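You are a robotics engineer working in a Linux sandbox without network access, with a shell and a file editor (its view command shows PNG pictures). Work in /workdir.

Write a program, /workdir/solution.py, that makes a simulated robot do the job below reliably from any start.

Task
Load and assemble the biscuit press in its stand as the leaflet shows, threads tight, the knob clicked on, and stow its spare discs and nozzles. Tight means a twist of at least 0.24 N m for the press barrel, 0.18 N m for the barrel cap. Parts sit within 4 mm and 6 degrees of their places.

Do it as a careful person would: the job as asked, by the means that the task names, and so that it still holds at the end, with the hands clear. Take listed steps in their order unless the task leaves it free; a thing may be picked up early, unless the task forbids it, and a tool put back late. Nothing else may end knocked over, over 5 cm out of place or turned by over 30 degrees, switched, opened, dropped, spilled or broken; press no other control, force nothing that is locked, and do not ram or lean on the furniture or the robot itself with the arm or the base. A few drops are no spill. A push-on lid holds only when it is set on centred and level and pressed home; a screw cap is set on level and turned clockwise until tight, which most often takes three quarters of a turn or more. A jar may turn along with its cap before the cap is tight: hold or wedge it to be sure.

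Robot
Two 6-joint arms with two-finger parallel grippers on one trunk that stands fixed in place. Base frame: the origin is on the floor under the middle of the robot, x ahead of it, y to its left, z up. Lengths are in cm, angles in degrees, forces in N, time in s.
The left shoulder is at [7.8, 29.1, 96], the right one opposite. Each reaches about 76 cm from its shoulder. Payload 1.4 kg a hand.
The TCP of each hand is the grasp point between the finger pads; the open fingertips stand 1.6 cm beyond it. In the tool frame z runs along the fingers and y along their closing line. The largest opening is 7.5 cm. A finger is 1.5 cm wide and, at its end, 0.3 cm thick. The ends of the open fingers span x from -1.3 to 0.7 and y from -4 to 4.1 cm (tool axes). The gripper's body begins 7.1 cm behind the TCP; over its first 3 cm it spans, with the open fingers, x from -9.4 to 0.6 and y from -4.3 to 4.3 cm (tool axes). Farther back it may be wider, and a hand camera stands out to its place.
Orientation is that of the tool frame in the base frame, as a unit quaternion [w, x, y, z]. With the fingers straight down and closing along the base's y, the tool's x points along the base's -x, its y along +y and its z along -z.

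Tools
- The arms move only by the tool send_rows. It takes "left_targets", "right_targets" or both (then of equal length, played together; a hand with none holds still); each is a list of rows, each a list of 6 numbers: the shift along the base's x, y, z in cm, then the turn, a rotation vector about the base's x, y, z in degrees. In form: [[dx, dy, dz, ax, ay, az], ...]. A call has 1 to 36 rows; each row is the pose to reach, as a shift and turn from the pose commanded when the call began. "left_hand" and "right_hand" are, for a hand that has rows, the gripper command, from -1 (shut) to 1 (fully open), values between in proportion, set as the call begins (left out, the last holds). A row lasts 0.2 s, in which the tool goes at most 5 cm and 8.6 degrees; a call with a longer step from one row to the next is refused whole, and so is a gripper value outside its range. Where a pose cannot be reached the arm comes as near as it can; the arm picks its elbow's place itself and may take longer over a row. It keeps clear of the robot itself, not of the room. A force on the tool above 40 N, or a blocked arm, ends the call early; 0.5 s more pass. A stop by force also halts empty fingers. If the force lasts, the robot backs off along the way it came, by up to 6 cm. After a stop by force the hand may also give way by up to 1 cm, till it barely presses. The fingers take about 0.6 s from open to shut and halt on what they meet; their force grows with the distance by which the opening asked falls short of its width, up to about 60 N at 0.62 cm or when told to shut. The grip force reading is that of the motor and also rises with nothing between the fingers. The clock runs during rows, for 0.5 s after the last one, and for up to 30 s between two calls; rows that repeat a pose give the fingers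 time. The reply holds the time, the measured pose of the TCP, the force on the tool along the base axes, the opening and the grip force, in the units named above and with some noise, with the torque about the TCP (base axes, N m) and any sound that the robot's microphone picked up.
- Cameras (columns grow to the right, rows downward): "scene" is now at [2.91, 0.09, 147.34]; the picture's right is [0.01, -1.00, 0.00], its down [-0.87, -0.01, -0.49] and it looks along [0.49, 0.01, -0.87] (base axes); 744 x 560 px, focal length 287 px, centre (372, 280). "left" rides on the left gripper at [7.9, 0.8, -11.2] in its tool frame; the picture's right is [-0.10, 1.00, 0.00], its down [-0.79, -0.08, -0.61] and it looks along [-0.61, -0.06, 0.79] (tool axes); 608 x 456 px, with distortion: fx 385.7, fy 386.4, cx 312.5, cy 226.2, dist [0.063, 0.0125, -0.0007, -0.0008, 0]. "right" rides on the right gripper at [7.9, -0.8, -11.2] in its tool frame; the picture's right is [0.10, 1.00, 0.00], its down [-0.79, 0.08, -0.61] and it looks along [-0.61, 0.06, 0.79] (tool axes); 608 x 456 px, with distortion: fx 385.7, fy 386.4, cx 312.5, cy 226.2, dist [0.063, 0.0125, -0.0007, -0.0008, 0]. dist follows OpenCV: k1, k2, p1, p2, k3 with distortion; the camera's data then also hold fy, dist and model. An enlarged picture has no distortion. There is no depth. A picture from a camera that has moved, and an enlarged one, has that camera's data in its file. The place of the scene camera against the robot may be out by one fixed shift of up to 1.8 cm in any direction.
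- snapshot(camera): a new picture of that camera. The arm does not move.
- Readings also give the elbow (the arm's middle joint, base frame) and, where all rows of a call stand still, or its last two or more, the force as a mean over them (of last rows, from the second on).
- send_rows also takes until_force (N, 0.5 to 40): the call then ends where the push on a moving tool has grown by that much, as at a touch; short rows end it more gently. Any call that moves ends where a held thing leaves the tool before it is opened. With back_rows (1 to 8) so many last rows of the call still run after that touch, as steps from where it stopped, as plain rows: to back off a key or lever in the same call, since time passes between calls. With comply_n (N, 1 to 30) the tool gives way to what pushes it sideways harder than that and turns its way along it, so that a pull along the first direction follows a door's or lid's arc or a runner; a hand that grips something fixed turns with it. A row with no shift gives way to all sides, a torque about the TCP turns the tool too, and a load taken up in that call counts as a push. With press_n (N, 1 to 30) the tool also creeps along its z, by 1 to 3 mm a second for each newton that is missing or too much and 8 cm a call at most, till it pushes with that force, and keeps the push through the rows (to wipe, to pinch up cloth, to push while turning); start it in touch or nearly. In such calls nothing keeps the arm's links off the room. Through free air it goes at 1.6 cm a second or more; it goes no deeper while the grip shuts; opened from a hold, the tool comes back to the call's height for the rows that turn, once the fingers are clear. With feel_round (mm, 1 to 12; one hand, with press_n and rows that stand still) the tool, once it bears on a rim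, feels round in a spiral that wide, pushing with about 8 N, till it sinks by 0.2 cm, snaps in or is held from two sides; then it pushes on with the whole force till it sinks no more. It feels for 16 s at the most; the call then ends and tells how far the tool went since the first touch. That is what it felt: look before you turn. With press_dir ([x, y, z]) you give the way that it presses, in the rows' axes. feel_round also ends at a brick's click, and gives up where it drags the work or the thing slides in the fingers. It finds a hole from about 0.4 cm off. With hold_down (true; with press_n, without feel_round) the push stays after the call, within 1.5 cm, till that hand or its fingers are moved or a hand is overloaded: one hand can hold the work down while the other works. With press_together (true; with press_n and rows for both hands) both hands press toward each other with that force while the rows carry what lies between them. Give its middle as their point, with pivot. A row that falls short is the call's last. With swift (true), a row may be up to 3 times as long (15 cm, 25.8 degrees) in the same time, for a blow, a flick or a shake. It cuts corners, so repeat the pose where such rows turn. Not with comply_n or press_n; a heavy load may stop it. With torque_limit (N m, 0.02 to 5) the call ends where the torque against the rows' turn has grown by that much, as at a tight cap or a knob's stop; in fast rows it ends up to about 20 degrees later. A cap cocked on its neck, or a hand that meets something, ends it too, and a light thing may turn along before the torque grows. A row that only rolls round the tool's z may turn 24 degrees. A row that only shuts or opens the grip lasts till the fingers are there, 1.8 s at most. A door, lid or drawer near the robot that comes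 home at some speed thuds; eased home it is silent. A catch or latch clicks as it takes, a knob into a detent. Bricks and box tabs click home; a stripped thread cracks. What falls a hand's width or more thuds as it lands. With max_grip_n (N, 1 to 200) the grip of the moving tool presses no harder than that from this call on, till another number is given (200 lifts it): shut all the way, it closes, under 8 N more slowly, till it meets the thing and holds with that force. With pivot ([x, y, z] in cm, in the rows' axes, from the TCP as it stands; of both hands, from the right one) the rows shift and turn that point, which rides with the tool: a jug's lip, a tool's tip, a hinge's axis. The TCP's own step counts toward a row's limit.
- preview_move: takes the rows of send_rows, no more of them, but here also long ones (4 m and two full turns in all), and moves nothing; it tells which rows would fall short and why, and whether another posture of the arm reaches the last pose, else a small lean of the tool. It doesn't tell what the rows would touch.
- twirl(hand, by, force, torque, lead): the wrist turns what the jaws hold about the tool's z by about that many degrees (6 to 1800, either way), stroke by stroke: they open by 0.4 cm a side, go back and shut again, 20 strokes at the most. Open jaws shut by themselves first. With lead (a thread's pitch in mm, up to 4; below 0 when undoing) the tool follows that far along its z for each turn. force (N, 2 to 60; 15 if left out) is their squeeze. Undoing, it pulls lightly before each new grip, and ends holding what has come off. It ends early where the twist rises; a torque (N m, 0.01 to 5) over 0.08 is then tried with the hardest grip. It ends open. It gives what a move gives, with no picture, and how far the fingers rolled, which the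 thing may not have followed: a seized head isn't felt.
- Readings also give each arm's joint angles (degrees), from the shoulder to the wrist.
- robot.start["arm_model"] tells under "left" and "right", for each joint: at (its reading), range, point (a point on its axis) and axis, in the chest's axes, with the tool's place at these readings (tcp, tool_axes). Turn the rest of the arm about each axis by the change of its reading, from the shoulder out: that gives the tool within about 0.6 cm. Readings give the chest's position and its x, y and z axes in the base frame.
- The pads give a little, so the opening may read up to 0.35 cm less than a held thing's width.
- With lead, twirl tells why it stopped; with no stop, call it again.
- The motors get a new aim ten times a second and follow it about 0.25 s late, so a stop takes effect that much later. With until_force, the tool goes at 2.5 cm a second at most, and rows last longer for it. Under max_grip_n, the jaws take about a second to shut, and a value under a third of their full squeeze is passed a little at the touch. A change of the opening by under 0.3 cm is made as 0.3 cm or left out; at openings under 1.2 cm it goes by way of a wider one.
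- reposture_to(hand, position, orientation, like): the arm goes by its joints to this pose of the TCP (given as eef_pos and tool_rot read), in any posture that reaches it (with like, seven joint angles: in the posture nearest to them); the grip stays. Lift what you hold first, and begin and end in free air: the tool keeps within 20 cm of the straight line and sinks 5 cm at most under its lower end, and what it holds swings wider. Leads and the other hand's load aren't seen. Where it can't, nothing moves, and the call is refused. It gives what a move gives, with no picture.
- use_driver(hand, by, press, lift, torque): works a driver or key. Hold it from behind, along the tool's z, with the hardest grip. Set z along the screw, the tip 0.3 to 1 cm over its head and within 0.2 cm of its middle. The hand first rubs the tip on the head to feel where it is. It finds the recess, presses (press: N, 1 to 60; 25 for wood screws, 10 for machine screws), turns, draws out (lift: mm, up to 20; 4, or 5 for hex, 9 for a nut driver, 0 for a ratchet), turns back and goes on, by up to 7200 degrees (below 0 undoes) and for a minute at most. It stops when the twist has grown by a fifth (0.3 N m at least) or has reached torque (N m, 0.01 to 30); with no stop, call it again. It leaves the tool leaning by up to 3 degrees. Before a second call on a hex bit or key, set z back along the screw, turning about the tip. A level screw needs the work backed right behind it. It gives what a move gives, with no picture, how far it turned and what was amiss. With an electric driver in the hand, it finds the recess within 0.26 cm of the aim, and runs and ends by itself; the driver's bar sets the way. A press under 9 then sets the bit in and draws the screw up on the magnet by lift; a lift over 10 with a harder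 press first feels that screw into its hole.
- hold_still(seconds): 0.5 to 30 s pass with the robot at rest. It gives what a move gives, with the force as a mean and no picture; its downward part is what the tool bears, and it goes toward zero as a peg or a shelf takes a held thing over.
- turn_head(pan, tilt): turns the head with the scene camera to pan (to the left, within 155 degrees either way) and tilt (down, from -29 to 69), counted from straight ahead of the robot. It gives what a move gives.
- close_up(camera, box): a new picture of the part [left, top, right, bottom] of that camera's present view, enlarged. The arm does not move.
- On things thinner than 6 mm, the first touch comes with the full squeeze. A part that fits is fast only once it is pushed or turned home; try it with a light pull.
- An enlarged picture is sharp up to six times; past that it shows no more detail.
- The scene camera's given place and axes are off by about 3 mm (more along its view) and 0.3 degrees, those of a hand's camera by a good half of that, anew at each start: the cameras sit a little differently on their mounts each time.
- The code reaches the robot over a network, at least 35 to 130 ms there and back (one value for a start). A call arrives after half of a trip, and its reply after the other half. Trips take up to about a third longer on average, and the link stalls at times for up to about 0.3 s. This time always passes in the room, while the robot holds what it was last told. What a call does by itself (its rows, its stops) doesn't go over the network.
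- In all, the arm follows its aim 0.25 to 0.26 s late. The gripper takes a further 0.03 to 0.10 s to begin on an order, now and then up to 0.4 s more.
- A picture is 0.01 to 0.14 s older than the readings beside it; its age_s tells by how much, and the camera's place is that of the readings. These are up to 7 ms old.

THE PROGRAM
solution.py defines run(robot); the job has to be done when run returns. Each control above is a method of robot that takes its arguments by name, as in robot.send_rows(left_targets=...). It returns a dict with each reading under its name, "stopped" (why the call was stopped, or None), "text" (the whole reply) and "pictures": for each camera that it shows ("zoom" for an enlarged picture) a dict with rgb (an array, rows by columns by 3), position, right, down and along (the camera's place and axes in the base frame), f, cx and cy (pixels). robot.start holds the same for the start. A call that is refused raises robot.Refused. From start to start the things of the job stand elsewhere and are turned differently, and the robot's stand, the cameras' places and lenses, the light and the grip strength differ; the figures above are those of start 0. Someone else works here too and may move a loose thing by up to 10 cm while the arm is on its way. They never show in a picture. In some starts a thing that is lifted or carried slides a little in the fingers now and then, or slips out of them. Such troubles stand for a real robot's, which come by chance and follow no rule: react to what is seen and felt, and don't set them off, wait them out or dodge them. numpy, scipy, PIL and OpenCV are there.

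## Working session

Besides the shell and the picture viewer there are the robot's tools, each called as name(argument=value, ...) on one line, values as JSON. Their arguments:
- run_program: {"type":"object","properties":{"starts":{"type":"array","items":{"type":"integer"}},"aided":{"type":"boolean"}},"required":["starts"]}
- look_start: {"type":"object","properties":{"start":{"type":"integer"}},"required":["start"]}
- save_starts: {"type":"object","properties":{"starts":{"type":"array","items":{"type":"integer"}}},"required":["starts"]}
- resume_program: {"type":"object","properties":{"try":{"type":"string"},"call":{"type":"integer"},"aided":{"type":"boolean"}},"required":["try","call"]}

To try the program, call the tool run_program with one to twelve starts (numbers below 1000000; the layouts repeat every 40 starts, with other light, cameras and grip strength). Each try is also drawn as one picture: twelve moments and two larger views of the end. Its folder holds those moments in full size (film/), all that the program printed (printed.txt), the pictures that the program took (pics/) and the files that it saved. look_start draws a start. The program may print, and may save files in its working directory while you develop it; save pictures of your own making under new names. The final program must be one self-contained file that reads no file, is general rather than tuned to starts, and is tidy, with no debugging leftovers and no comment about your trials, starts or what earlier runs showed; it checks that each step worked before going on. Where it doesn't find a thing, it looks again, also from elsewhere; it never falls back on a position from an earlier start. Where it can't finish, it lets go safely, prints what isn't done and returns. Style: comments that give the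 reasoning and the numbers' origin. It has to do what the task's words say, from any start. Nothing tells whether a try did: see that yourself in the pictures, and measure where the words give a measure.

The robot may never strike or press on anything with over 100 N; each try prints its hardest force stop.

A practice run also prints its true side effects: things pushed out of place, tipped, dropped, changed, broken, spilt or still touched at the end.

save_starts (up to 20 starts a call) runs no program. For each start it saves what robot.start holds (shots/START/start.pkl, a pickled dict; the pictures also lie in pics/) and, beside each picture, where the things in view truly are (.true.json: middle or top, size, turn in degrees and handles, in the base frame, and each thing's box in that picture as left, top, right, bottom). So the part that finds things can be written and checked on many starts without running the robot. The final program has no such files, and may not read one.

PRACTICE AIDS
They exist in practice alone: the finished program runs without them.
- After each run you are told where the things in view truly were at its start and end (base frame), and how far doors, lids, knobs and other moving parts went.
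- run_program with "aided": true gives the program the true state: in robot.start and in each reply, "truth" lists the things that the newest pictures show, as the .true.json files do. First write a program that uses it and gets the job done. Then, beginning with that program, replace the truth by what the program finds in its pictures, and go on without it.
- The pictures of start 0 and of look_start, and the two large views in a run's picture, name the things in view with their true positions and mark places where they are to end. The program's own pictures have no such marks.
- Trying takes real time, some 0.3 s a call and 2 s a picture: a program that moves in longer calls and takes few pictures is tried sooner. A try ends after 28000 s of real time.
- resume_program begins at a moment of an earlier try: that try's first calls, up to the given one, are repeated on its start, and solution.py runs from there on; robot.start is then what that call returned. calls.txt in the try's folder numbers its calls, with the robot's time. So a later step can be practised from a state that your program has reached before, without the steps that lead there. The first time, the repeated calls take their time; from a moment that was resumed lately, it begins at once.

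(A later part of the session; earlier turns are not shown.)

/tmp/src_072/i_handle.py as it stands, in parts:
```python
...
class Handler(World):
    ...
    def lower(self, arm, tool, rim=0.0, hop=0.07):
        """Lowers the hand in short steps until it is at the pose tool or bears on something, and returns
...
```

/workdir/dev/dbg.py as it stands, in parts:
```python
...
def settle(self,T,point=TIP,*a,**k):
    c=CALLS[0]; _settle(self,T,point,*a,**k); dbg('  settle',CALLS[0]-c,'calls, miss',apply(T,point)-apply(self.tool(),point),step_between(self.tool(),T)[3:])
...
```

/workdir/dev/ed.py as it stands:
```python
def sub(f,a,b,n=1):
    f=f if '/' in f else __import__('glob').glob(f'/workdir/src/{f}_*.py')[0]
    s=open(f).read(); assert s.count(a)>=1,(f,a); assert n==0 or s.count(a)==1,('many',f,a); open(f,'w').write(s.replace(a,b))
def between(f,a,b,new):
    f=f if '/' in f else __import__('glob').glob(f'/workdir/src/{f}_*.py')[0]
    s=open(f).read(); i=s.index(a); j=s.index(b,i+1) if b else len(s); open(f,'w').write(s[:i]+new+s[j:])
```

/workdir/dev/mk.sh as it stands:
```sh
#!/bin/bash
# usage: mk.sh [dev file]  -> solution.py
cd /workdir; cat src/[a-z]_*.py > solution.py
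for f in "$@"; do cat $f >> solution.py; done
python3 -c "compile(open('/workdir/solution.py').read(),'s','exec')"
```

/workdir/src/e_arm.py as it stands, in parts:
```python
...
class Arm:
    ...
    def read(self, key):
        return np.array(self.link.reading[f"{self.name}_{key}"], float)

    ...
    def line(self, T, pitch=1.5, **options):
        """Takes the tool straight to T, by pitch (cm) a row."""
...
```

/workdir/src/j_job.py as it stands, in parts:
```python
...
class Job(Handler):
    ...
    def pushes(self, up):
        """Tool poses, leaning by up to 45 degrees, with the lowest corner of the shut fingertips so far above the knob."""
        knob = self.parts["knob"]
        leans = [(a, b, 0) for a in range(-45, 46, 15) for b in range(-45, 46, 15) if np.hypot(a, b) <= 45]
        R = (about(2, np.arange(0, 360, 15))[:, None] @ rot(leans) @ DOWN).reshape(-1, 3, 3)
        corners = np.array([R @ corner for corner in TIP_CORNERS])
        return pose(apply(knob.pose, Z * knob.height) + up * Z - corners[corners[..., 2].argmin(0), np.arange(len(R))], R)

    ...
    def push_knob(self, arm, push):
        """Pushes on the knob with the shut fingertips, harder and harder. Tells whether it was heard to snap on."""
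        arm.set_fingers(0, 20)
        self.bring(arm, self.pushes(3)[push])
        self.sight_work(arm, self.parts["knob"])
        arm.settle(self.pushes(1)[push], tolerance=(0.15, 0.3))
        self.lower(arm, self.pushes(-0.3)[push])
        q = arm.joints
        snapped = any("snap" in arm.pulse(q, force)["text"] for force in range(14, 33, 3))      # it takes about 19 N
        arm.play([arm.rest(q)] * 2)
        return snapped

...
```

```bash
cd /workdir; cat src/e_arm.py src/i_handle.py
```

```text
# ---------------------------------------------------------------------------
# Arms. Moves are planned in joint angles, because the joints' friction and the
# errors of their readings both belong to single joints.
# ---------------------------------------------------------------------------

# Link lengths and joint ranges as robot.start["arm_model"] gives them.
UPPER_ARM, FOREARM, WRIST, HAND = 26.4, np.array([24.5, 0, 6]), 7.4, np.array([4.4, 0, 16.63])
LOWEST = np.array([-148, -88, 2, -88, 2, -118.0])
HIGHEST = np.array([173, 118, 175, 88, 178, 118.0])
DOWN = np.diag([-1.0, 1, -1])
PARKED = np.array([-45, 0, 95, 80, 90, 0.0])    # swung outward, clear of the head camera's view of the table
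# Friction makes each joint stop this many degrees short of its aim, moving up and moving down.
DRAG = np.array([[0.35, 1.55, 0.75, 1.2, 1.05, 0.85], [0.35, 1.75, 1.45, 1.15, 1.05, 0.85]])
STIFFNESS = np.array([1.4, 1.4, 1.4, 0.175, 0.175, 0.175])      # N m for each degree that a joint trails its aim
FULL_OPENING = 7.5
TIP = np.array([0, 0, 1.6])     # midway between the fingertips' ends, in the tool frame
TIP_CORNERS = TIP + np.outer((-0.69, 0.69), X)


class Failure(Exception):
    """A step did not work out."""


class Stopped(Failure):
    """The robot ended a move early."""


class Link:
    """The robot, with its latest readings at hand."""

    def __init__(self, robot):
        self.robot, self.reading = robot, dict(robot.start)

    def call(self, control, **arguments):
        try:
            reply = getattr(self.robot, control)(**arguments)
        except self.robot.Refused as refusal:
            raise Failure(f"the robot refused a call: {refusal}") from refusal
        self.reading.update(reply)
        return reply


class Arm:
    def __init__(self, link, name):
        self.link, self.name, self.side = link, name, 1 if name == "right" else -1
        self.base = np.array(link.reading["chest position"]) + (6, -30 * self.side, 0)
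        self.aim, self.drag = self.joints, DRAG.copy()
        shot, q = link.reading["pictures"][name], self.read("tool_rot")
        self.mount = inv(pose(self.read("eef_pos"), Rotation.from_quat(np.roll(q, -1)).as_matrix())) @ camera_pose(shot)
        self.mount_doubt = spread(0.16, 0.15)
        # What the readings miss: an offset for each joint, a shift of the whole arm against the
        # head camera, and a small remainder that holds only near the posture of the last picture.
        self.error = np.zeros(15)
        self.doubt = np.diag(np.r_[[2.5] * 6, [1.0] * 3, [0.15] * 3, [0.3] * 3] ** 2)
        self.looked_from = self.joints
        self.load, self.hold = None, None       # the part in the hand, and its pose in the tool frame
        self.taken_from, self.held_width = None, 0.0

    def read(self, key):
        return np.array(self.link.reading[f"{self.name}_{key}"], float)

    @property
    def joints(self):
        return np.delete(self.read("joint angles"), 2)

    @property
    def opening(self):
        return float(self.read("opening"))

    @property
    def touches(self):
        """Whether the hand bears on something. In free air the upward force reads within 1.2 N of zero."""
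        return self.read("contact_force")[2] > 1.6

    @property
    def has_lost_load(self):
        return self.load is not None and (self.opening < self.held_width / 2 or self.read("finger_force") < 1)

    def support(self):
        """The upward force on the hand, as a mean over a short rest."""
        self.play([self.aim] * 4)
        return self.read("mean force")[2]

    def chain(self, q):
        """Elbow, wrist and tool pose for joint angles (or an array of them), taken at face value."""
        q0, q1, q2, q3, q4, q5 = np.moveaxis(q, -1, 0)
        turret = about(2, self.side * q0)
        elbow = self.base + turret @ (2 * X) + turret @ about(1, q1) @ (UPPER_ARM * Z)
        wrist = elbow + turret @ about(1, q1 + q2 - 90) @ FOREARM
        pitch = turret @ about(1, q1 + q2 + q3 - 180)
        R = pitch @ about(0, self.side * (90 - q4)) @ about(2, -self.side * q5) @ DOWN
        return elbow, wrist, pose(wrist - pitch @ (WRIST * Z) + R @ HAND, R)

    def tool(self, q=None, error=None):
        """Where the tool truly is at these readings."""
        q, error = self.joints if q is None else q, self.error if error is None else error
        return nudged(self.chain(q + error[:6])[2], np.r_[error[6:9], 0, 0, 0] + error[9:])

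    def solve(self, T):
        """The readings at which the tool truly is at T (NaN out of reach); undoes tool()."""
        T = nudged(T, -np.r_[self.error[6:9], 0, 0, 0] - self.error[9:])
        x, y, z = np.moveaxis(T[..., :3, 3] - T[..., :3, :3] @ HAND - self.base, -1, 0)
        azimuth = np.degrees(np.arctan2(y, x))
        M = about(2, -azimuth) @ T[..., :3, :3] @ DOWN
        pitch, roll = np.arctan2(M[..., 0, 2], M[..., 2, 2]), np.arctan2(M[..., 1, 0], M[..., 1, 1])
        out, up = np.hypot(x, y) - 2 + WRIST * np.sin(pitch), z + WRIST * np.cos(pitch)
        span, forearm = np.hypot(out, up), norm(FOREARM)
        with np.errstate(invalid="ignore"):
            q1 = np.arctan2(out, up) - np.arccos((UPPER_ARM ** 2 + span ** 2 - forearm ** 2) / (2 * UPPER_ARM * span))
            q2 = np.arccos((span ** 2 - UPPER_ARM ** 2 - forearm ** 2) / (2 * UPPER_ARM * forearm))
        q2 = q2 + np.arctan2(FOREARM[2], FOREARM[0])
        q4 = np.pi / 2 + self.side * np.arcsin(np.clip(M[..., 1, 2], -1, 1))
        q = [self.side * np.radians(azimuth), q1, q2, pitch + np.pi - q1 - q2, q4, -self.side * roll]
        return np.degrees(np.stack(q, -1)) - self.error[:6]

    # -- learning the errors from pictures --

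    def camera(self):
        """The hand camera's pose, its covariance, and how the pose depends on the errors."""
        kept = np.exp(-norm((self.joints - self.looked_from) / (40, 40, 40, 60, 60, 120)))
        fade = np.r_[np.ones(9), np.full(6, kept)]
        self.error, self.doubt = self.error * fade, self.doubt * np.outer(fade, fade)
        self.doubt[9:, 9:] += spread(0.15, 0.3) * (1 - kept ** 2) + spread(0.02, 0.04)
        self.looked_from = self.joints
        T = self.tool() @ self.mount
        H = np.array([step_between(T, self.tool(error=self.error + 0.01 * e) @ self.mount) for e in np.eye(15)]).T * 100
        return T, H @ self.doubt @ H.T, H

    def learn(self, expected, found, found_covariance):
        T, covariance, H = expected
        gain = self.doubt @ H.T @ np.linalg.inv(covariance)
        self.error = self.error + gain @ step_between(T, found)
        self.doubt = self.doubt - gain @ (covariance - found_covariance) @ gain.T

    # -- moving --

    def play(self, aims, opening=None, **options):
        """Sends joint aims as rows, with more rows between them where a step would be too long."""
        if opening is not None:
            options[f"{self.name}_hand"] = float(np.clip(2 * opening / FULL_OPENING - 1, -1, 1))
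        # A row may be 5 cm and 8.6 degrees long. A load is carried at half that speed, so it doesn't fly far if it slips.
        rows, last, longest = [], self.aim, (2.3, 6) if self.load else (4.5, 8)
        for aim in aims:
            tenths = self.chain(np.linspace(last, aim, 11))[2]
            steps = np.array([step_between(a, b) for a, b in zip(tenths, tenths[1:])]) * 10
            count = int(max(norm(steps[:, :3], axis=1).max() / longest[0], norm(steps[:, 3:], axis=1).max() / longest[1])) + 1
            rows += list(np.linspace(last, aim, count + 1)[1:])
            last = aim
        for first in range(0, len(rows), 36):
            start, batch = self.chain(self.aim)[2], np.array(rows[first:first + 36])
            targets = [step_between(start, T).tolist() for T in self.chain(batch)[2]]
            reply = self.link.call("send_rows", **{f"{self.name}_targets": targets}, **options)
            self.aim = batch[-1]
            if reply["stopped"]:
                self.reset_aim()
                raise Stopped(f"the {self.name} arm was stopped: {reply['stopped']}")
        return reply

    def reset_aim(self):
        """Rows count from the commanded pose, which gets uncertain by a stop or a row that falls short; this commands a known one."""
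        self.aim = self.joints
        T = self.chain(self.aim)[2]
        with suppress(Failure):
            self.link.call("reposture_to", hand=self.name, position=T[:3, 3].tolist(), like=self.read("joint angles").tolist(),
                           orientation=np.roll(Rotation.from_matrix(T[:3, :3]).as_quat(), 1).tolist())

    def lead(self, direction):
        """How far ahead of the joints the aim has to be for them to move that way."""
        return np.where(direction > 0, self.drag[0], self.drag[1]) * np.sign(direction)

    def rest(self, q):
        """The aim in the middle of the friction's dead band, where the joints stick firmly at q."""
        return q + (self.drag[0] - self.drag[1]) / 2

    def strain(self, q, force):
        """How far the aim has to lie beyond the joint angles q for the TCP to push with a force."""
        levers = np.degrees(self.chain(q + 0.01 * np.eye(6))[2][:, :3, 3] - self.chain(q)[2][:3, 3])       # in metres
        return levers @ force / STIFFNESS

    def give(self, q):
        """By how many cm the aim has to lead the TCP for each newton of a downward push."""
        return norm((self.chain(q + self.strain(q, -Z))[2] - self.chain(q)[2])[:3, 3])

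    def pulse(self, q, force):
        """Pushes straight down from the joint angles q for a second, and eases off within the same call:
        the robot takes an arm for blocked if a call ends with its aim far ahead."""
        return self.play([q + self.strain(q, -push * Z) for push in (force / 2, *[force] * 5, 5, 5)])

    def bear_down(self, path, force, **options):
        """Takes the joints from the first point of a path through the others, pushing straight down, and keeps the push."""
        aims = [q + self.lead(np.sign(q - before)) + self.strain(q, -force * Z) for before, q in zip(path, path[1:])]
        return self.play(aims + aims[-1:] * 2, **options)

    def follow(self, path, **options):
        """Takes the joints through a path, each led by its drag in the direction that it moves.
        What the joints miss at its end corrects the drag for the next move, unless something holds them up."""
        aims, at, way = [], self.joints, np.zeros(6)
        for q in path:
            moving = np.abs(q - at) > 0.06
            way = np.where(moving, np.sign(q - at), way)
            lead = np.where(way == 0, self.rest(np.zeros(6)), self.lead(way))
            if not aims:
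                aims.append(at + lead)
            at = np.where(moving, q, at)
            aims.append(at + lead)
        reply = self.play(aims + [aims[-1]] * 2 + [self.rest(at)], **options)
        if self.has_lost_load:
            raise Failure(f"the {self.load.name} has slipped out of the fingers")
        if not self.touches:
            short = np.clip((at - self.joints) * way, -0.4, 0.4)
            self.drag = np.clip(self.drag + 0.6 * short * np.array([way > 0, way < 0]), 0.4 * DRAG, 1.3 * DRAG + 0.3)
        return reply

    def line(self, T, pitch=1.5, **options):
        """Takes the tool straight to T, by pitch (cm) a row."""
        start = self.tool()
        step = step_between(start, T)
        count = int(max(norm(step[:3]) / pitch, norm(step[3:]) / 5)) + 1
        path = self.solve(np.array([nudged(start, step * (k + 1) / count) for k in range(count)]))
        if np.isnan(path).any():
            raise Failure(f"the {self.name} arm cannot reach that far")
        return self.follow(path, **options)

    def by_wrist(self, q, point, goal):
        """q with the wrist's joints changed so that a point of the tool comes over goal, at much the same height."""
        def place(joints):
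            return apply(self.tool(joints), point) * (1, 1, 0.6)
        J = np.array([place(q + e) - place(q) for e in np.eye(6)[3:]]).T
        miss = np.r_[goal[:2] - place(q)[:2], 0]
        return q + np.r_[0, 0, 0, np.linalg.solve(J.T @ J + np.diag([0.002, 0.002, 0.02]), J.T @ miss)]

    def settle(self, T, point=TIP, tolerance=(0.06, 0.12)):
        """Creeps up on T until a point of the tool is within tolerance, sideways and in height. The big joints
        move in jerks of a millimetre or two, so the last bit is left to the wrist."""
        goal = apply(T, point)
        for count in range(12):
            sideways, height = np.multiply(tolerance, max(count - 4, 1))        # if that takes long, less will do
            miss = goal - apply(self.tool(), point)
            if norm(miss[:2]) > max(sideways, 0.3) or abs(miss[2]) > height or count < 7 and norm(step_between(self.tool(), T)[3:]) > 1.2:
                self.line(T)
            elif norm(miss[:2]) > sideways:
                self.follow([self.by_wrist(self.joints, point, goal)])
            else:
                return
        if norm(goal - apply(self.tool(), point)) > 0.8:
            self.reset_aim()
            raise Failure(f"the {self.name} hand does not get where it should")

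    def rise(self, height):
        """Lifts the hand straight up or, at full stretch, by swinging the whole arm up: about 1.2 degrees for each cm."""
        T = drawn_up(self.tool(), height)
        if self.solve(T)[2] > 22:
            self.line(T, 0.8)
        else:
            self.follow([self.joints - (0, 1.2 * height, 0, 0, 0, 0)])

    def set_fingers(self, opening, force=200):
        self.play([self.aim] * (7 if opening == 0 or force < 8 else 3), opening, max_grip_n=force)

# ---------------------------------------------------------------------------
# Handling: picking a part up, and setting it down or into its place.
# ---------------------------------------------------------------------------

HOVER = 4.0         # a hand stops this far above its work to look


def spiral(count, pitch):
    """The shift for a further try at a hole. The tries spread evenly, like the seeds in a sunflower."""
    return about(2, 137.5 * count) @ X * pitch * np.sqrt(count)


class Grasp:
    """One way to move a part: the arm, the tool's pose in the part's frame, the opening that the part
    asks for, and the part's pose where it is let go."""

    def __init__(self, arm, grip, width, target, cost):
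        self.arm, self.grip, self.width, self.target, self.cost = arm, grip, width, target, cost


class Handler(World):
    def grip_costs(self, arm, poses, grips, opening, rise, bodies):
        """What each grip costs on a part at each pose, there and on the way up from there."""
        tools, balls = poses[:, None] @ grips, hand_balls(opening)
        costs = self.room.cost(arm, tools, balls, bodies) + (angle_from_down(tools[..., :3, 2]) / 31) ** 2
        for height in (1.5, rise):
            fine = np.isfinite(costs)
            above = drawn_up(tools[fine], height)
            blind = self.room.open_view(arm, above, tools[fine][:, :3, 3]) < 8
< truncated lines 290-300 >
...ip_costs(arm, sources, grips, min(width + 2, FULL_OPENING), HOVER + 1, others + [Body(part.solids, source)])
            fine = np.isfinite(take)
            take[fine] += 0.4 * self.room.cost(arm, (sources[:, None] @ grips)[fine], hand_balls(width), others)      # once shut
            usable = np.isfinite(take).any(0)
            if not usable.any():
                continue
            put = self.grip_costs(arm, ends, grips[usable], width + 0.8, rise, others)
            put += np.repeat(np.broadcast_to(target_costs, len(targets)), len(alike))[:, None]
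            total = costs[usable] + take[:, usable].min(0) + put.min(0)
            k = total.argmin()
            if np.isfinite(total[k]) and (best is None or total[k] < best.cost):
                grip = grips[usable][k]
                swings = np.nan_to_num(cdist(arm.solve(sources @ grip), arm.solve(ends @ grip)))        # among equals, the shortest way
                pairs = take[:, usable][:, k, None] + put[:, k] + 0.001 * swings
                first, last = np.unravel_index(pairs.argmin(), pairs.shape)
                best = Grasp(arm, alike[first] @ grip, width, ends[last] @ inv(alike[first]), total[k])
        return best

    def free_spots(self, part):
        """Upright poses on bare table, well apart from each other and from all things."""
        room = self.room
        xy = np.stack(np.meshgrid(np.arange(24, 62, 2.0), np.arange(-36, 42, 2.0)), -1).reshape(-1, 2)
        points = np.c_[xy, np.full(len(xy), room.table + 0.3)]
        space = np.min([gaps_to(body, points, np.zeros(len(xy))) for body in room.bodies(part)] + [room.look_up(room.bare, xy)], axis=0)
        worth = np.minimum(space - part.radius, 5) - 0.06 * norm(xy - (part.middle + self.stand.middle)[:2] / 2, axis=1)
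        worth[space < part.radius + 1.2] = -np.inf
        spots = []
        while len(spots) < 14 and np.isfinite(worth.max()):
            spots.append(pose((*xy[worth.argmax()], room.table)))
            worth[norm(xy - spots[-1][:2, 3], axis=1) < 7] = -np.inf
        return spots

    def pedestal(self):
        rack = self.parts["drying block"]
        return [] if rack.pose is None else [rack.pose @ pose((*PEDESTAL, 2.2))]

    def lies_flat(self, part, T):
        """Whether a part is a disc that lies face down, and not on the pedestal, which its rim overhangs."""
        return part.height < 0.5 and abs(T[2, 2]) > 0.97 and all(norm((T - top)[:3, 3]) > 1.5 for top in self.pedestal())

    def grip_choices(self, part, T, target):
        """The kinds of grip, best first, in which a part at pose T can be set into its place."""
        lying_down = abs(T[2, 2]) < 0.7
        if self.lies_flat(part, T):
            return [flat_grips(part)]
        if abs(target[2, 2]) < 0.5:     # the pads square up a disc best by its faces
            return [face_grips(part)] * int(lying_down) + [rim_grips(part, 135)]
        # A barrel that is held askew can't be set on its thread level enough.
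        return [] if lying_down and part.name == "barrel" else [rim_grips(part, 45)]

    def stage(self, part, target, rise):
        """Stands a part upright on a free spot from which a hand can take it on to the target.
        Where no hand can do that in one go, turns it over or lays it on its side in a way that makes it possible."""
        def cost(source, end, height, choice):
            return getattr(self.plan(part, source, [end], height, choice), "cost", np.inf)

        spots = self.free_spots(part) + self.pedestal() * (part.name in ("blue disc", "yellow disc"))
        onward = np.array([cost(spot, target, rise, self.grip_choices(part, spot, target)[0]) for spot in spots])
        anyhow = flat_grips(part) if self.lies_flat(part, part.pose) else rim_grips(part, 172.5, anywhere=True)
        grasp = self.plan(part, part.pose, spots, HOVER, anyhow, onward) if spots else None
        if grasp is None and part.tilt > 120 and np.isfinite(onward).any():
            return self.turn_over(part, anyhow, np.array(spots), onward)
        sides = [(spots[k] @ upright((0, 0, 0), yaw) @ rest, k) for k in np.argsort(onward)[:5] for yaw in range(0, 360, 45)
                 for rest in resting_poses(part) if abs(rest[2, 2]) < 0.5]
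        if grasp is None and sides:
            further = [onward[k] + cost(side, spots[k], HOVER, rim_grips(part, 75, anywhere=True)) for side, k in sides]
            grasp = self.plan(part, part.pose, [side for side, _ in sides], HOVER, anyhow, np.minimum(further, 60))
        if grasp is None:
            raise Failure(f"no hand can take the {part.name} where it lies")
        self.pick(part, grasp)
        self.set_down(grasp.arm, grasp.target)

    def meeting(self, giver, taker, spots, onward):
        """Plans how one hand holds out its load, top first, for the other to stand it on one of some spots.
        Returns the load's pose in the air, the taker's grip, and the load's pose on the spot."""
        part, others, alike = giver.load, self.room.bodies(), likenesses(giver.load)
        grips, costs, width = rim_grips(part, 45)
        grips, balls, ends = grips[costs == 0], hand_balls(width + 2), (spots[:, None] @ alike).reshape(-1, 4, 4)
        put = self.grip_costs(taker, ends, grips, width + 1.6, HOVER, others) + np.repeat(onward, len(alike))[:, None]
        # The taker's fingers have to pass between the giver's.
        gaps = np.array([[(cdist(apply(giver.hold @ spin @ grip, balls[:, :3]), balls[:, :3]) - balls[:, 3] - balls[:, 3:]).min()
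                          for grip in grips] for spin in alike])
        spin, grip = np.nonzero((gaps > 0.3) & (gaps > gaps.max(0) - 0.3))
        holds = alike[spin] @ grips[grip]
        places = np.concatenate([pose((x, 4 * giver.side, self.room.table + z), about(2, yaw * giver.side) @ about(1, 90)) @ upright((0, 0, 0), np.arange(0, 360, 15))
                                 for x, z, yaw in product((30, 38), (18, 26), (60, 90, 120))])
        total = 1 / gaps[spin, grip] + put.min(0)[grip]
        for back in (pose(), pose(-6 * Z)):
            total = total + self.room.cost(giver, places @ inv(giver.hold) @ back, balls, others, 3)[:, None]
            total += self.room.cost(taker, places[:, None] @ holds @ back, balls, others, 3)
        if not np.isfinite(total).any():
            raise Failure(f"the hands cannot pass the {part.name} between them")
        place, k = np.unravel_index(total.argmin(), total.shape)
        return places[place], holds[k], ends[put[:, grip[k]].argmin()] @ inv(alike[spin[k]])

    def turn_over(self, part, choice, spots, onward):
        """Turns over a part that lies upside down, by passing it from one hand to the other."""
        grasp = self.plan(part, part.pose, [part.pose], HOVER, choice)
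        if grasp is None:
            raise Failure(f"no hand can take the {part.name} where it lies")
        self.pick(part, grasp)
        giver, taker = grasp.arm, self.other(grasp.arm)
        place, grip, spot = self.meeting(giver, taker, spots, onward)
        self.bring(giver, place @ inv(giver.hold))
        self.sight_load(giver, self.picture(giver.name))
        self.keep_still(giver)
        part.held = False       # to the other hand it is now a thing that stands in the room
        try:
            taker.set_fingers(part.width + 2)
            self.bring(taker, part.pose @ grip @ pose(-6 * Z))
            for back in (2.5, 0, 0):
                self.sight(taker, self.picture(taker.name), part, spread(0.2 + 0.1 * back, 1.5), 0.6 + 0.2 * back)
                taker.settle(part.pose @ grip @ pose(-back * Z), tolerance=(0.15, 0.2))
            self.close_on(taker, part, part.width)
            taker.taken_from = spot
        finally:
            spare = giver if taker.load else taker
            spare.load, part.held = None, True
            self.keep_still(self.other(spare))
            spare.set_fingers(part.width + 2)
            spare.line(spare.tool() @ pose(-6 * Z), 0.8)
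            self.park(spare)
            self.room.busy = {}
        self.set_down(taker, spot)

    def set_down(self, arm, target):
        part = arm.load
        self.bring(arm, lifted(target, 2.5) @ inv(arm.hold))
        self.sight_load(arm, self.picture(arm.name))
        arm.settle(lifted(target, 0.8) @ inv(arm.hold), tolerance=(0.15, 0.4))
        self.lower(arm, lifted(target, -0.3) @ inv(arm.hold))
        self.release(arm, arm.opening + 1.6, HOVER)
        part.pose = pose((*part.pose[:2, 3], target[2, 3]), target[:3, :3])

    def sight_loose(self, arm, picture, part, shift, reach):
        """Fits a part that stands free; whatever it stands on is taken to have moved with it."""
        before = part.pose
        found = self.sight(arm, picture, part, lying(shift, 8, 0.3 if part.tilt < 5 or part.name == "barrel" else 2), reach)
        for other in self.room.bodies(part):
            if part.carrier and part.carrier in (other, other.carrier):
                other.pose = pose((part.pose - before)[:3, 3] * (1, 1, 0)) @ other.pose
        return found

    def close_in(self, part, grasp):
        """Brings the open fingers round a part, guided by the hand's camera. Tells whether a last look still shows it there."""
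        arm = grasp.arm

        def hover_and_look(shift, reach):
            self.bring(arm, drawn_up(part.pose @ grasp.grip, HOVER + 1))
            return self.sight_loose(arm, self.picture(arm.name), part, shift, reach)

        arm.set_fingers(min(grasp.width + 2, FULL_OPENING))
        too_flat = angle_from_down((part.pose @ grasp.grip @ arm.mount)[:3, 2]) > 55       # no view to measure by
        if too_flat or not hover_and_look(1.0, 2.5):
            if not any(self.sight_loose(arm, picture, part, 1.0, 2.5) for picture in self.views(arm, part.middle, 24, 2)):
                part.not_at.append(part.middle)
                raise Failure(f"the {part.name} is not where it was")
            arm.set_fingers(min(grasp.width + 2, FULL_OPENING))
            hover_and_look(0.3, 0.8)
        arm.settle(drawn_up(part.pose @ grasp.grip, 2.5), tolerance=(0.15, 0.4))
        arm.line(part.pose @ grasp.grip, 0.6)
        return self.sight_loose(arm, self.picture(arm.name), part, 0.3, 0.8) or too_flat

    def pick(self, part, grasp):
        arm = grasp.arm
        if not self.close_in(part, grasp):      # someone may just have moved it
            arm.rise(HOVER + 1)
            self.close_in(part, grasp)
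        arm.settle(part.pose @ grasp.grip, tolerance=(0.1, 0.15))
        if self.lies_flat(part, part.pose):        # its rim is only 4 mm high, so the fingertips feel for what it lies on
            self.lower(arm, lifted(part.pose @ grasp.grip, -0.25))
        self.close_on(arm, part, grasp.width)
        arm.rise(HOVER)

    def close_on(self, arm, part, width):
        with suppress(Stopped):     # when the dough yields, the robot may take it for lost
            arm.set_fingers(part.shut, part.squeeze)
        # The pads give, so the opening reads up to 0.35 cm less than the width.
        least = 0 if part.shut else max(width - 0.4, width / 2)
        if arm.read("finger_force") < 2 or not least < arm.opening < width + 0.3:
            raise Failure(f"the fingers did not close on the {part.name}")
        # The pads centre the part between them.
        arm.hold = inv(arm.tool()) @ part.pose
        arm.hold[1, 3] -= apply(arm.hold, Z * part.grip)[1]
        arm.load, arm.taken_from, arm.held_width = part, part.pose, arm.opening
        part.held, part.seat, part.carrier, part.laid_out = True, None, None, None

    def release(self, arm, opening, rise):
        part = arm.load
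        part.pose, part.held, arm.load = arm.tool() @ arm.hold, False, None
        arm.set_fingers(min(opening, FULL_OPENING), part.squeeze)
        arm.rise(rise)

    def lower(self, arm, tool, rim=0.0, hop=0.07):
        """Lowers the hand in short steps until it is at the pose tool or bears on something, and returns
        the height that is left. Above a rim of the given height the wrist keeps the load over its goal.
        Should it hang on that rim, it hops along a spiral: sliding would only drag the loose work along."""
        foot = arm.hold[:3, 3] if arm.load else TIP
        goal, hops, stuck, lowest = apply(tool, foot), 0, 0, np.inf
        while True:
            height = apply(arm.tool(), foot)[2] - goal[2]
            stuck, lowest = (0, height) if height < lowest - 0.1 else (stuck + 1, lowest)
            bears, inside = stuck > 1 and arm.touches or stuck > 3, height < max(rim - 0.6, 0.3)
            if height < 0.05 or bears and (inside or rim < 0.5 or hops == 6):
                return height
            rise = -min(0.5 if inside else 0.3, height + 0.1) - 0.25 * stuck      # a stuck joint needs a longer pull
            if bears:
                hops, lowest, rise = hops + 1, np.inf, max(0.5, rim + 0.3 - height)
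            wander = spiral(hops, hop)
            if inside:
                arm.line(pose(wander + Z * (height + rise)) @ tool, 0.25)
            else:
                arm.follow([arm.by_wrist(arm.solve(lifted(arm.tool(), rise)), foot, goal + wander)])

    def aim(self, arm, seat, height, receiver):
        """Brings the load over its seat at a height, correcting by what the hand's camera sees of both.
        Returns the seat, moved to where the part that receives the load is seen to be."""
        part = arm.load
        self.bring(arm, self.look_out(arm, lifted(self.stand.pose @ seat, height + 1.5) @ inv(arm.hold), seat, receiver))
        received = receiver is None or receiver.name == "barrel"        # its clear wall hardly shows from above
        for look in range(4):
            picture = self.picture(arm.name)
            if not self.sight_stand(arm, picture) and not look:
                raise Failure("the stand is not where it was")
            if receiver:
                if self.sight(arm, picture, receiver, spread((0.05, 0.05, 0.03), (0.8, 0.8, 1) if receiver.name == "plunger" else 0.3), 0.4):
                    receiver.seat, received = inv(self.stand.pose) @ receiver.pose, True
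                seat = pose(np.r_[apply(receiver.seat, Z * receiver.height)[:2], seat[2, 3]], seat[:3, :3])
            self.sight_load(arm, picture)
            target = lifted(self.stand.pose @ seat, height)
            miss = (part.pose - target)[:3, 3]
            if norm(miss[:2]) > 1.5:
                arm.line(lifted(target, 1) @ inv(arm.hold))
            arm.settle(target @ inv(arm.hold), arm.hold[:3, 3], (0.1, 0.3))
            if look and norm(miss) < 0.5:
                break
        if not received:
            raise Failure(f"the {receiver.name} is not seen in its place")
        return seat

    def gauge(self, arm):
        """Looks at the stand and the load together. Returns the picture, and whether it shows the load."""
        picture = self.picture(arm.name)
        self.sight_stand(arm, picture)
        return picture, self.sight_load(arm, picture)
```

```bash
cd /workdir; cat src/h_world.py; cat dev/exp31.py dev/quit.py dev/log.sh
```

```text
class World:
    """What is known of the room, and the looks and free moves that keep it up to date."""

    def __init__(self, robot):
        self.link, self.parts = Link(robot), make_parts()
        self.arms = [Arm(self.link, name) for name in ("left", "right")]
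        self.room, self.stand, self.hues = Room(self.parts), self.parts["stand"], {}
        self.glimpses = []      # places where a search was unsure, and a closer look may tell

    def picture(self, camera, box=None):
        if box is None:
            shot = self.link.call("snapshot", camera=camera)["pictures"][camera]
        else:
            shot = self.link.call("close_up", camera=camera, box=[float(edge) for edge in box])["pictures"]["zoom"]
        picture = Picture(shot, self.hues.get(camera))
        self.hues.setdefault(camera, picture.table_hue)
        return picture

    # -- the head camera --

    def enlarged(self, centre, half):
        """The head camera's close-up of the table within half (cm, along x and y) of a point."""
        view = self.overview
        corners = view.pixel([(centre[0] + i * half[0], centre[1] + j * half[1], self.room.table) for i in (-1, 1) for j in (-1, 1)])
        size = np.minimum(max(np.ptp(corners, axis=0) / (4, 3)) * np.array([4, 3]), view.size)
        low = np.clip((corners.min(0) + corners.max(0) - size) / 2, 0, view.size - size)
        return self.picture("scene", [*low, *(low + size)])

    def tiles(self):
        """Close-ups of all that the arms can reach: 15 to 75 cm ahead and some 50 cm to either side."""
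        return [self.enlarged((x, y), (21, 31)) for x in (33, 58) for y in (-20, 26)]

    def accept(self, part, fits, needed=FOUND):
        """Takes a part's pose from the best of some fits and returns that fit, if it is good enough."""
        best = max(fits, key=lambda fit: merit(fit, part), default=None)
        if best is None or merit(best, part) < needed:
            part.pose = None
            return None
        part.pose = best.pose
        if part.name == "drying block":
            self.spot_discs(best.picture)
        if part.name == "dough" and part.carrier:
            part.carrier.pose = part.pose @ inv(part.laid_out)
        return best

    def spot(self, pictures, part, others=()):
        """Searches pictures for a part: as it was laid out or, once it has been handled, however it may lie."""
        bodies = self.room.bodies(part) + list(others)
        if part.laid_out is not None:
            fits = [fit for picture in pictures for fit in search(picture, part, self.room, bodies)]
            found = self.accept(part, fits)
            self.glimpses += [fit.pose[:3, 3] for fit in fits if not found and merit(fit, part) > TRACKED]
            return found
        part.carrier = None
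        if self.accept(part, [fit for picture in pictures for fit in search_fallen(picture, part, self.room, bodies)]):
            part.leads.append(part.middle)

    def spot_discs(self, picture):
        """The discs start on the drying block: one flat on its pedestal, two on edge in its slots."""
        rack = self.parts["drying block"]
        places = [pose((*PEDESTAL, 2.2))] + [on_edge(*slot, 1.2) for slot in BLOCK_SLOTS]
        discs = [part for part in self.parts.values() if part.carrier is rack]

        def fits(turn):
            turned_rack = Body(rack.solids, rack.pose @ upright((0, 0, 0), turn))
            return turned_rack.pose, [max((Fit(picture, Body(disc.solids, turned_rack.pose @ place), lying(0.4, 2, 2), [turned_rack])
                                           .slide(0.8).refine() for place in places), key=lambda f: f.score) for disc in discs]

        rack.pose, found = max(fits(0), fits(180), key=lambda option: sum(fit.score for fit in option[1]))
        for disc, fit in zip(discs, found):
            disc.pose = fit.pose if fit.score > TRACKED else None

    def missing(self):
        """The things to search for. The saucer and the discs are found by way of the dough and the drying block."""
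        rack = self.parts["drying block"]
        return [part for part in self.parts.values()
                if part.pose is None and part.name != "saucer" and not (part.carrier is rack and rack.pose is None)]

    def spot_missing(self, pictures, others=()):
        for part in self.missing():
            self.spot(pictures, part, others)

    def survey(self):
        """Finds the table and the parts with the head camera, the arms swung out of its way; then calibrates the arms."""
        room = self.room
        for arm in self.arms:
            arm.reset_aim()
            arm.follow(np.linspace(arm.joints, PARKED, 4)[1:])
        self.link.call("turn_head", pan=0, tilt=58)
        self.overview, room.table = self.picture("scene"), USUAL_TABLE
        chart_table(room, self.overview, [])
        tiles = self.tiles()
        fit, lean = self.find_stand(tiles)
        fit = Fit(fit.picture, self.stand, spread(3, (lean, lean, 3)), fit.others).refine()
        self.stand.pose, room.table = upright(fit.pose[:3, 3], heading(fit.pose[:3, 0])), fit.pose[2, 3]
        self.spot_missing(tiles)
        chart_table(room, self.overview, room.bodies())
        for arm in self.arms:
            self.calibrate(arm)

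    def find_stand(self, tiles):
        """A fit of the stand, by the head camera or else by a hand's, and by how many degrees that camera may be off level."""
        fit = self.spot(tiles, self.stand)
        if fit:
            return fit, 0.2
        for picture, hand in self.sweep():
            fits = search(picture, self.stand, self.room, [hand])
            fit = self.accept(self.stand, [Fit(picture, Body(self.stand.solids, f.pose), spread(2, 3), [hand]).refine() for f in fits])
            if fit:
                return fit, 3
        raise Failure("the stand is not in sight")

    def look_round(self):
        """Checks with the head camera where the loose things are, and searches for those that are gone."""
        for arm in self.arms:
            self.park(arm)
        tiles = self.tiles()
        for part in self.room.bodies():
            if part.pose is None or part.seat is not None or part.name == "saucer" or part.carrier is self.parts["drying block"]:
                continue
            if part.laid_out is None:       # it may lie any way, which takes a close look to tell
                part.leads, part.pose, part.ghost = part.leads + [part.middle], None, Body(part.solids, part.pose)
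            elif part.pose[0, 3] > PLATE_EDGE + 7:      # the plate hides what is nearer
                others = self.room.bodies(part)
                self.accept(part, [Fit(tile, part, lying(0.7, 5), neighbours(tile, part, others)).slide(1.0).refine() for tile in tiles])
            elif part.not_at and norm(part.middle - part.not_at[-1]) < 1:
                part.pose = None
        self.spot_missing(tiles)
        if self.stand.pose is None:
            self.find_stand([])
        self.move_with_stand()

    def seek(self, part):
        """Follows the leads to a fallen part with a hand's camera. Two more looks, from two sides, have to bear out
        a find; unless they do so clearly, the other leads are followed too and the best find counts."""
        if not part.leads:
            return
        best, found = GLIMPSED * 0.7, None
        while part.leads and best < FOUND:
            place = part.leads.pop(0)
            arm = self.nearer(place)
            for picture in self.views(arm, place, 28, 2):
                picture.pose, bodies = arm.tool() @ arm.mount, [body for body in self.in_view(arm) if body is not part]
                if self.accept(part, list(search_fallen(picture, part, self.room, bodies, place)), GLIMPSED):
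                    part.pose = self.come_to_rest(part)     # one picture shows a lean toward the camera poorly
                    looks = (self.sight(arm, look, part, spread(0.6, 4), 1.6) for look in self.views(arm, part.middle, 22, 3))
                    merits = [merit(fit, part) for fit in islice(filter(None, looks), 2)]
                    if len(merits) == 2 and np.mean(merits) > best:
                        best, found = np.mean(merits), self.come_to_rest(part)
                        break
                    part.not_at.append(part.middle)
            part.pose = found
        if found is not None:
            part.leads, part.ghost = [], None

    def come_to_rest(self, part):
        """A part's measured pose, made exact if it is close to one in which the part rests on the table.
        With nothing near to lean on, it has to be in such a pose, however the pictures make it out."""
        T, corners = part.pose, apply(part.pose, part.corners)
        alone = all(gaps_to(body, corners, np.zeros(len(corners))).min() > 1 for body in self.room.bodies(part))
        axes = [about(2, heading(T[:3, 2])) @ (abs(rest[0, 2]), 0, sign * rest[2, 2])
                for rest in resting_poses(part) for sign in ((1, -1) if part.two_sided else (1,))]
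        R = swing(T[:3, 2], min(axes, key=lambda axis: angle(T[:3, 2], axis))) @ T[:3, :3]
        exact = pose(part.middle - R[:, 2] * part.height / 2, R)
        gap = apply(exact, part.corners)[:, 2].min() - self.room.table
        return lifted(exact, -gap) if angle(T[:3, 2], R[:, 2]) < (25 if alone else 7) and abs(gap) < (1 if alone else 0.45) else T

    def sweep(self):
        """Yields hand camera pictures, each with the hand in it, until all the table within reach has been in clear view.
        Places where something was glimpsed come first, then those near the robot, which the head camera can't see."""
        room, aimed_at = self.room, []
        unseen = np.array([(x, y, room.table) for x in range(18, 68, 4) for y in range(-44, 45, 4)])
        unseen = unseen[(room.look_up(room.beyond, unseen[:, :2]) < 3) & (room.look_up(room.backdrop, unseen[:, :2]) > 2)]
        while self.glimpses or len(unseen):
            point, unseen = (self.glimpses.pop(), unseen) if self.glimpses else (unseen[0], unseen[1:])
            if any(norm(point - other) < 2 for other in aimed_at):
                continue
            aimed_at.append(point)
            arm = self.nearer(point)
            for picture in self.views(arm, point, 30, 1):
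                picture.pose, hand = arm.tool() @ arm.mount, self.in_view(arm)[-1]
                clear = np.pad(~covered_by(picture, [hand], 25)[35:-35, 35:-35], 35)
                columns, rows = picture.pixel(unseen).clip(0, picture.size - 1).astype(int).T
                hidden = ~clear[rows, columns] | (room.open_view(arm, arm.tool(), unseen) < 2)
                unseen = unseen[hidden | (norm(unseen - point, axis=1) > 24)]
                yield picture, hand

    def find_missing(self):
        """Searches with the hands' cameras: where a lead points, then all over."""
        for part in self.parts.values():
            self.seek(part)
        for picture, hand in self.sweep() if self.missing() else ():
            self.spot_missing([picture], [hand])
            for part in self.parts.values():
                self.seek(part)
            if not self.missing():
                break
        self.glimpses = []
        for part in self.missing():
            if part.period != 360:      # perhaps it has fallen over
                part.laid_out = None

    # -- free moves --

    def balls(self, arm):
        hand = hand_balls(arm.opening)
        return np.vstack([hand, load_balls(arm.load, arm.hold)]) if arm.load else hand

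    def go(self, arm, q):
        if np.isnan(q).any():
            raise Failure(f"the {arm.name} arm cannot reach that far")
        for rise in (0, 3, 3):      # a hand that is hemmed in first rises out of that
            if rise:
                arm.rise(rise)
            path = self.room.route(arm, q, self.balls(arm), self.room.bodies())
            if path:
                return arm.follow(path)
        raise Failure(f"there is no clear way for the {arm.name} arm")

    def other(self, arm):
        return self.arms[arm is self.arms[0]]

    def nearer(self, point):
        return min(self.arms, key=lambda arm: norm(arm.base - point))

    def keep_still(self, arm):
        """Leaves an arm at its work, for the other one to steer round."""
        self.room.busy = {arm: arm_balls(arm, arm.joints[None], self.balls(arm))}

    def park(self, arm):
        if arm not in self.room.busy and np.abs(arm.joints - PARKED).max() > 3:
            self.go(arm, PARKED)

    def bring(self, arm, T):
        """Takes a hand to T, the other arm out of the way first."""
        self.park(self.other(arm))
        if norm(step_between(arm.tool(), T)) > 0.1:
            self.go(arm, arm.solve(T))

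    # -- the hand cameras --

    def in_view(self, arm):
        """All that a hand's camera may see, its own fingers and their load included."""
        if arm.load:
            arm.load.pose = arm.tool() @ arm.hold
        hands = [Body(finger_solids(each.opening), each.tool(), held=each is arm) for each in (*self.room.busy, arm)]
        return self.room.bodies() + hands + [arm.load] * bool(arm.load)

    def sight(self, arm, picture, part, covariance, reach):
        """Fits a part that stands in the room, and corrects both its pose and the arm's errors by that.
        Returns the fit, or None if the part is not seen there."""
        expected = arm.camera()
        picture.pose = expected[0]
        fit = track(picture, part, covariance, neighbours(picture, part, self.in_view(arm)), reach, expected[1])
        if fit.score < TRACKED or fit.seen < min(2 * part.radius, 8):
            return None
        arm.learn(expected, fit.camera, fit.camera_covariance)
        picture.pose = arm.tool() @ arm.mount
        part.pose = picture.pose @ inv(fit.camera) @ fit.pose
        return fit

    def sight_stand(self, arm, picture, shift=0.1, reach=1.0):
        found = self.sight(arm, picture, self.stand, spread((shift, shift, 0.01), (0.01, 0.01, 4 * shift)), reach)
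        self.move_with_stand()
        return found is not None

    def sight_work(self, arm, part):
        """Takes a look at the stand or, where that is out of view, at a part that sits in it."""
        picture = self.picture(arm.name)
        if not self.sight_stand(arm, picture):
            before = part.pose
            self.sight(arm, picture, part, spread((0.1, 0.1, 0.3), 0.3), 0.6)
            self.stand.pose = pose((part.pose - before)[:3, 3]) @ self.stand.pose
            self.move_with_stand()

    def move_with_stand(self):
        self.stand.pose = upright((*self.stand.pose[:2, 3], self.room.table), heading(self.stand.pose[:3, 0]))
        for part in self.parts.values():
            if part.seat is not None:
                part.pose = self.stand.pose @ part.seat

    def sight_load(self, arm, picture):
        """Measures how the load sits in the hand. It can slide and pivot between the pads, but hardly across them."""
        picture.pose, axes = arm.tool() @ arm.mount, block_diag(*[arm.tool()[:3, :3]] * 2)
        firm, slid = (axes @ doubt @ axes.T for doubt in (spread((0.15, 0.1, 0.1), (0.7, 1.5, 0.7)), spread((0.6, 0.2, 0.6), (2, 6, 2))))
        part, others = arm.load, neighbours(picture, arm.load, self.in_view(arm))
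        shape = Body(squashed_dough(arm.hold[1, :3], arm.opening + 0.08), part.pose, True) if part.name == "dough" else part
        fit = track(picture, shape, firm, others, 1.2, if_moved=slid)
        if fit.score > TRACKED:
            arm.hold, part.pose = inv(arm.tool()) @ fit.pose, fit.pose
        return fit.score > TRACKED

    def sight_fingers(self, arm, picture):
        """The camera sits some 2 mm from its given place on the hand; the fingers in its picture show how."""
        picture.pose = arm.mount
        fit = Fit(picture, Body(finger_solids(arm.opening), pose()), EXACT, [], arm.mount_doubt).slide(0.6).refine()
        if fit.score > FOUND:
            arm.mount, arm.mount_doubt = fit.camera, fit.camera_covariance + spread(0.02, 0.02)

    def views(self, arm, point, distance, count, slant=25):
        """Takes the hand's camera to so many viewpoints in turn, each from another side and about slant degrees
        from straight above, and yields their pictures of a point."""
        R = (about(2, np.arange(0, 360, 15))[:, None] @ about(1, np.array([-30, -15, 0, 15, 30])) @ DOWN).reshape(-1, 3, 3)
        sights = arm.mount[:3, 3] + distance * unit(np.array([-0.45, 0, 0.9]))      # between the fingers, ahead of their tips
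        tools = pose(point - R @ sights, R)
        steep = angle_from_down(R @ unit(sights - arm.mount[:3, 3]))
        costs = self.room.cost(arm, tools, hand_balls(FULL_OPENING), self.room.bodies(), 5) * 3 + ((steep - slant) / (10 + 0.4 * slant)) ** 2
        costs += np.clip(25 - self.room.open_view(arm, tools, point), 0, None) ** 2 / 40
        for _ in range(count if np.isfinite(costs.min()) else 0):
            best = tools[costs.argmin()]
            costs += [4 * np.exp(-(norm(step_between(best, T)[3:]) / 50) ** 2) for T in tools]
            self.bring(arm, best)
            if not arm.load and arm.opening < FULL_OPENING - 1:
                arm.set_fingers(FULL_OPENING)
            yield self.picture(arm.name)

    def look_out(self, arm, tool, seat, part=None):
        """A pose near tool from which the hand's camera sees the stand around a seat, and the top of a part in it."""
        marks = [apply(self.stand.pose, ring_points(3.4, BOARD + 0.7, 12, seat[:2, 3]))]
        if part:
            marks.append(apply(part.pose, part.corners[part.corners[:, 2] > part.height - 0.05][::2]))
        riders = [(b.solids, inv(arm.tool() @ arm.mount) @ b.pose) for b in self.in_view(arm) if b.held]
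        back = unit(tool[:3, 0] * (1, 1, 0))
        shifts = np.array([a * back + b * np.cross(Z, back) for a in (0, -2, -4, 3, 6, 9, 12, 16) for b in (0, -3.5, 3.5)])
        tools = pose(shifts) @ tool
        costs = 0.02 * norm(shifts, axis=1) + 0.02 * self.room.cost(arm, tools, self.balls(arm), self.room.bodies())
        for k in np.flatnonzero(np.isfinite(costs)):
            view = inv(tools[k] @ arm.mount)
            placed = riders + [(b.solids, view @ b.pose) for b in self.room.bodies() if b.name != "barrel"]
            for points in (apply(view, mark) for mark in marks):
                framed = (np.abs(points[:, :2]) < points[:, 2:] * (0.72, 0.52)).all(1)
                costs[k] -= min((framed & (cast(placed, unit(points))[0] > norm(points, axis=1) - 0.4)).mean(), 0.45)
        return tools[costs.argmin()]

    def calibrate(self, arm):
        """Looks at the stand from two postures, which shows most of what an arm's joint readings miss."""
        seen = 0
        for picture in self.views(arm, self.stand.middle, 30, 6):
            self.sight_fingers(arm, picture)
            seen += self.sight_stand(arm, picture, 0.02, 1.5 if seen else 6)
            if seen == 2:
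                return
        if not seen:
            raise Failure(f"the {arm.name} hand's camera does not find the stand")
del STEPS[7:]

# no long searches while developing
_sw=World.sweep; SW=[0]
def sw(self):
    SW[0]+=1
    if any(p.laid_out is None and p.carrier is None for p in self.missing()): raise RuntimeError('long search')
    return _sw(self)
World.sweep=sw
#!/bin/bash
# log.sh RUN [from to] : brief or full dbg log
f=$(ls -d /workdir/runs/$(printf %03d $1)_*${S:+start$S} | head -1)/dbg.txt
if [ -z "$2" ]; then grep -v -e '   bear' -e 'follow at' -e '  sight' -e '  settle' -e '  fingers' -e ' J want' -e '^  File' -e '^    ' -e SAVED $f | sed 's/np.float64//g' | cut -c1-220
else awk -F'[][]' -v a=$2 -v b=$3 '($2>=a&&$2<=b)' $f | sed 's/np.float64//g; s/  */ /g' | cut -c1-200; fi
```

```bash
cd /workdir; python3 - <<'E'
exec(open('/workdir/dev/ed.py').read())
sub('j','''        arm.settle(self.pushes(1)[push], tolerance=(0.15, 0.3))
        self.lower(arm, self.pushes(-0.3)[push])
''','''        arm.settle(self.pushes(0.6)[push], tolerance=(0.1, 0.2))
        arm.line(self.pushes(-0.15)[push], 0.25)
''')
E
dev/mk.sh dev/dbg.py dev/exp11.py dev/exp31.py
```

```text
(no output)
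```

resume_program(try="073_start66", call=619, aided=true)

```text
start 66: the program ran to its end; ended at 1463 s after 96 calls; force stops 0; side effects: none; picture: runs/080_start66/film.png
truly, at the start (base frame, cm): press stand middle [49.1, 4.1, 74.9], turned -105.0 degrees; six-sided end ring middle [47.8, 42.8, 73.8], turned -13.0 degrees; pattern disc middle [47.5, -12.8, 75.4], turned -80.0 degrees; pattern disc middle [50.8, -19.6, 76.4], turned -80.0 degrees; pattern disc middle [46.5, -20.4, 76.4], turned -80.0 degrees; chilled dough roll middle [35.3, 9.5, 75.9], turned 89.0 degrees; plunger middle [52.3, 20.6, 77.6], turned -29.0 degrees; piping nozzle middle [36.4, -16.1, 74.9], turned -113.0 degrees; piping nozzle middle [33.7, -9.3, 74.9], turned 46.0 degrees; press barrel middle [64.7, 33.2, 75.3], turned 140.0 degrees; barrel cap middle [40.9, 31.4, 73.7], turned 162.0 degrees; plunger knob middle [31.8, 26.3, 74.4], turned 84.0 degrees; saucer middle [35.3, 9.5, 73.6], turned 89.0 degrees; drying block middle [48.2, -16.5, 74.4], turned -80.0 degrees; pineapple biscuit middle [32.4, 53.6, 74.5], turned -70.0 degrees; leaflet middle [67.9, 4.0, 86.3], turned -90.0 degrees
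truly, at the end (base frame, cm): press stand middle [49.1, 4.3, 74.9], turned -108.0 degrees; six-sided end ring middle [50.8, 9.9, 76.0], turned -108.0 degrees; pattern disc middle [50.8, 10.0, 75.8], turned -11.0 degrees; pattern disc middle [50.8, -19.6, 76.4], turned -80.0 degrees; pattern disc middle [46.5, -20.4, 76.4], turned -80.0 degrees; chilled dough roll middle [50.9, 9.9, 78.5], turned 62.0 degrees; plunger middle [50.8, 9.9, 85.6], turned -29.0 degrees; piping nozzle middle [36.4, -16.1, 74.9], turned -113.0 degrees; piping nozzle middle [33.7, -9.3, 74.9], turned 46.0 degrees; press barrel middle [50.8, 9.9, 81.0], turned -103.0 degrees; barrel cap middle [50.8, 9.9, 85.8], turned 123.0 degrees; plunger knob middle [50.8, 9.9, 90.5], turned 29.0 degrees; pineapple biscuit middle [32.4, 53.6, 74.5], turned -70.0 degrees; pineapple biscuit middle [32.4, 59.5, 74.5], turned -110.0 degrees; pineapple biscuit middle [38.2, 53.6, 74.5], turned 170.0 degrees; biscuit sheet middle [35.3, 59.5, 73.4], turned -90.0 degrees
The press is assembled.
```

```bash
cd /workdir; dev/log.sh 80 | tail -40; dev/log.sh 80 30 100 | grep -v 'J want' | tail -70
```

```text
[621] find_missing [] 0.0s
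[631] take ('left', (1.3), 'tilt', (23.0)) 0.5s
[654] lower 0.4073701160359775 0.1s
[655] support 2.25 0.0s
[661] lower -0.0305572618056118 0.0s
[662] support 0.44 0.0s
[666] seated? knob (array([ 0.07,  0.07, -0.09]), (1.3)) 
[685] lower 0.2132647796833851 0.0s
[697] pulse 14 tip [51.74  9.24 93.35] dq [ 0.1  0.   0.3  0.4  0.1 -0.1] F [-1.1 -0.4  5.8] give 0.83 False
[698] pulse 17 tip [51.96  9.16 93.35] dq [-0.1  0.3 -0.2  0.5  0.1 -0.1] F [-1.9 -0.9  6.9] give 0.83 False
[699] TEXT send_rows None ["right joints allow a turn about the tool's z of: [40.0, -10.0]", 'heard: snap']
[699] pulse 20 tip [51.89  9.28 93.23] dq [ 0.   0.6 -0.6  0.8  0.  -0.1] F [-2.9 -2.3  7. ] give 0.83 True
[700] push_knob True 0.3s
[706] DONE knob t=1450 r knob[50.8, 9.9, 90.5]y29t0
[713] PRINT The press is assembled.
[713] TIMES {'reposture_to': [2.0, 1.0], 'send_rows': [83.0, 118.0], 'snapshot': [9.0, 6.0]} cpu 5 wall 129
```

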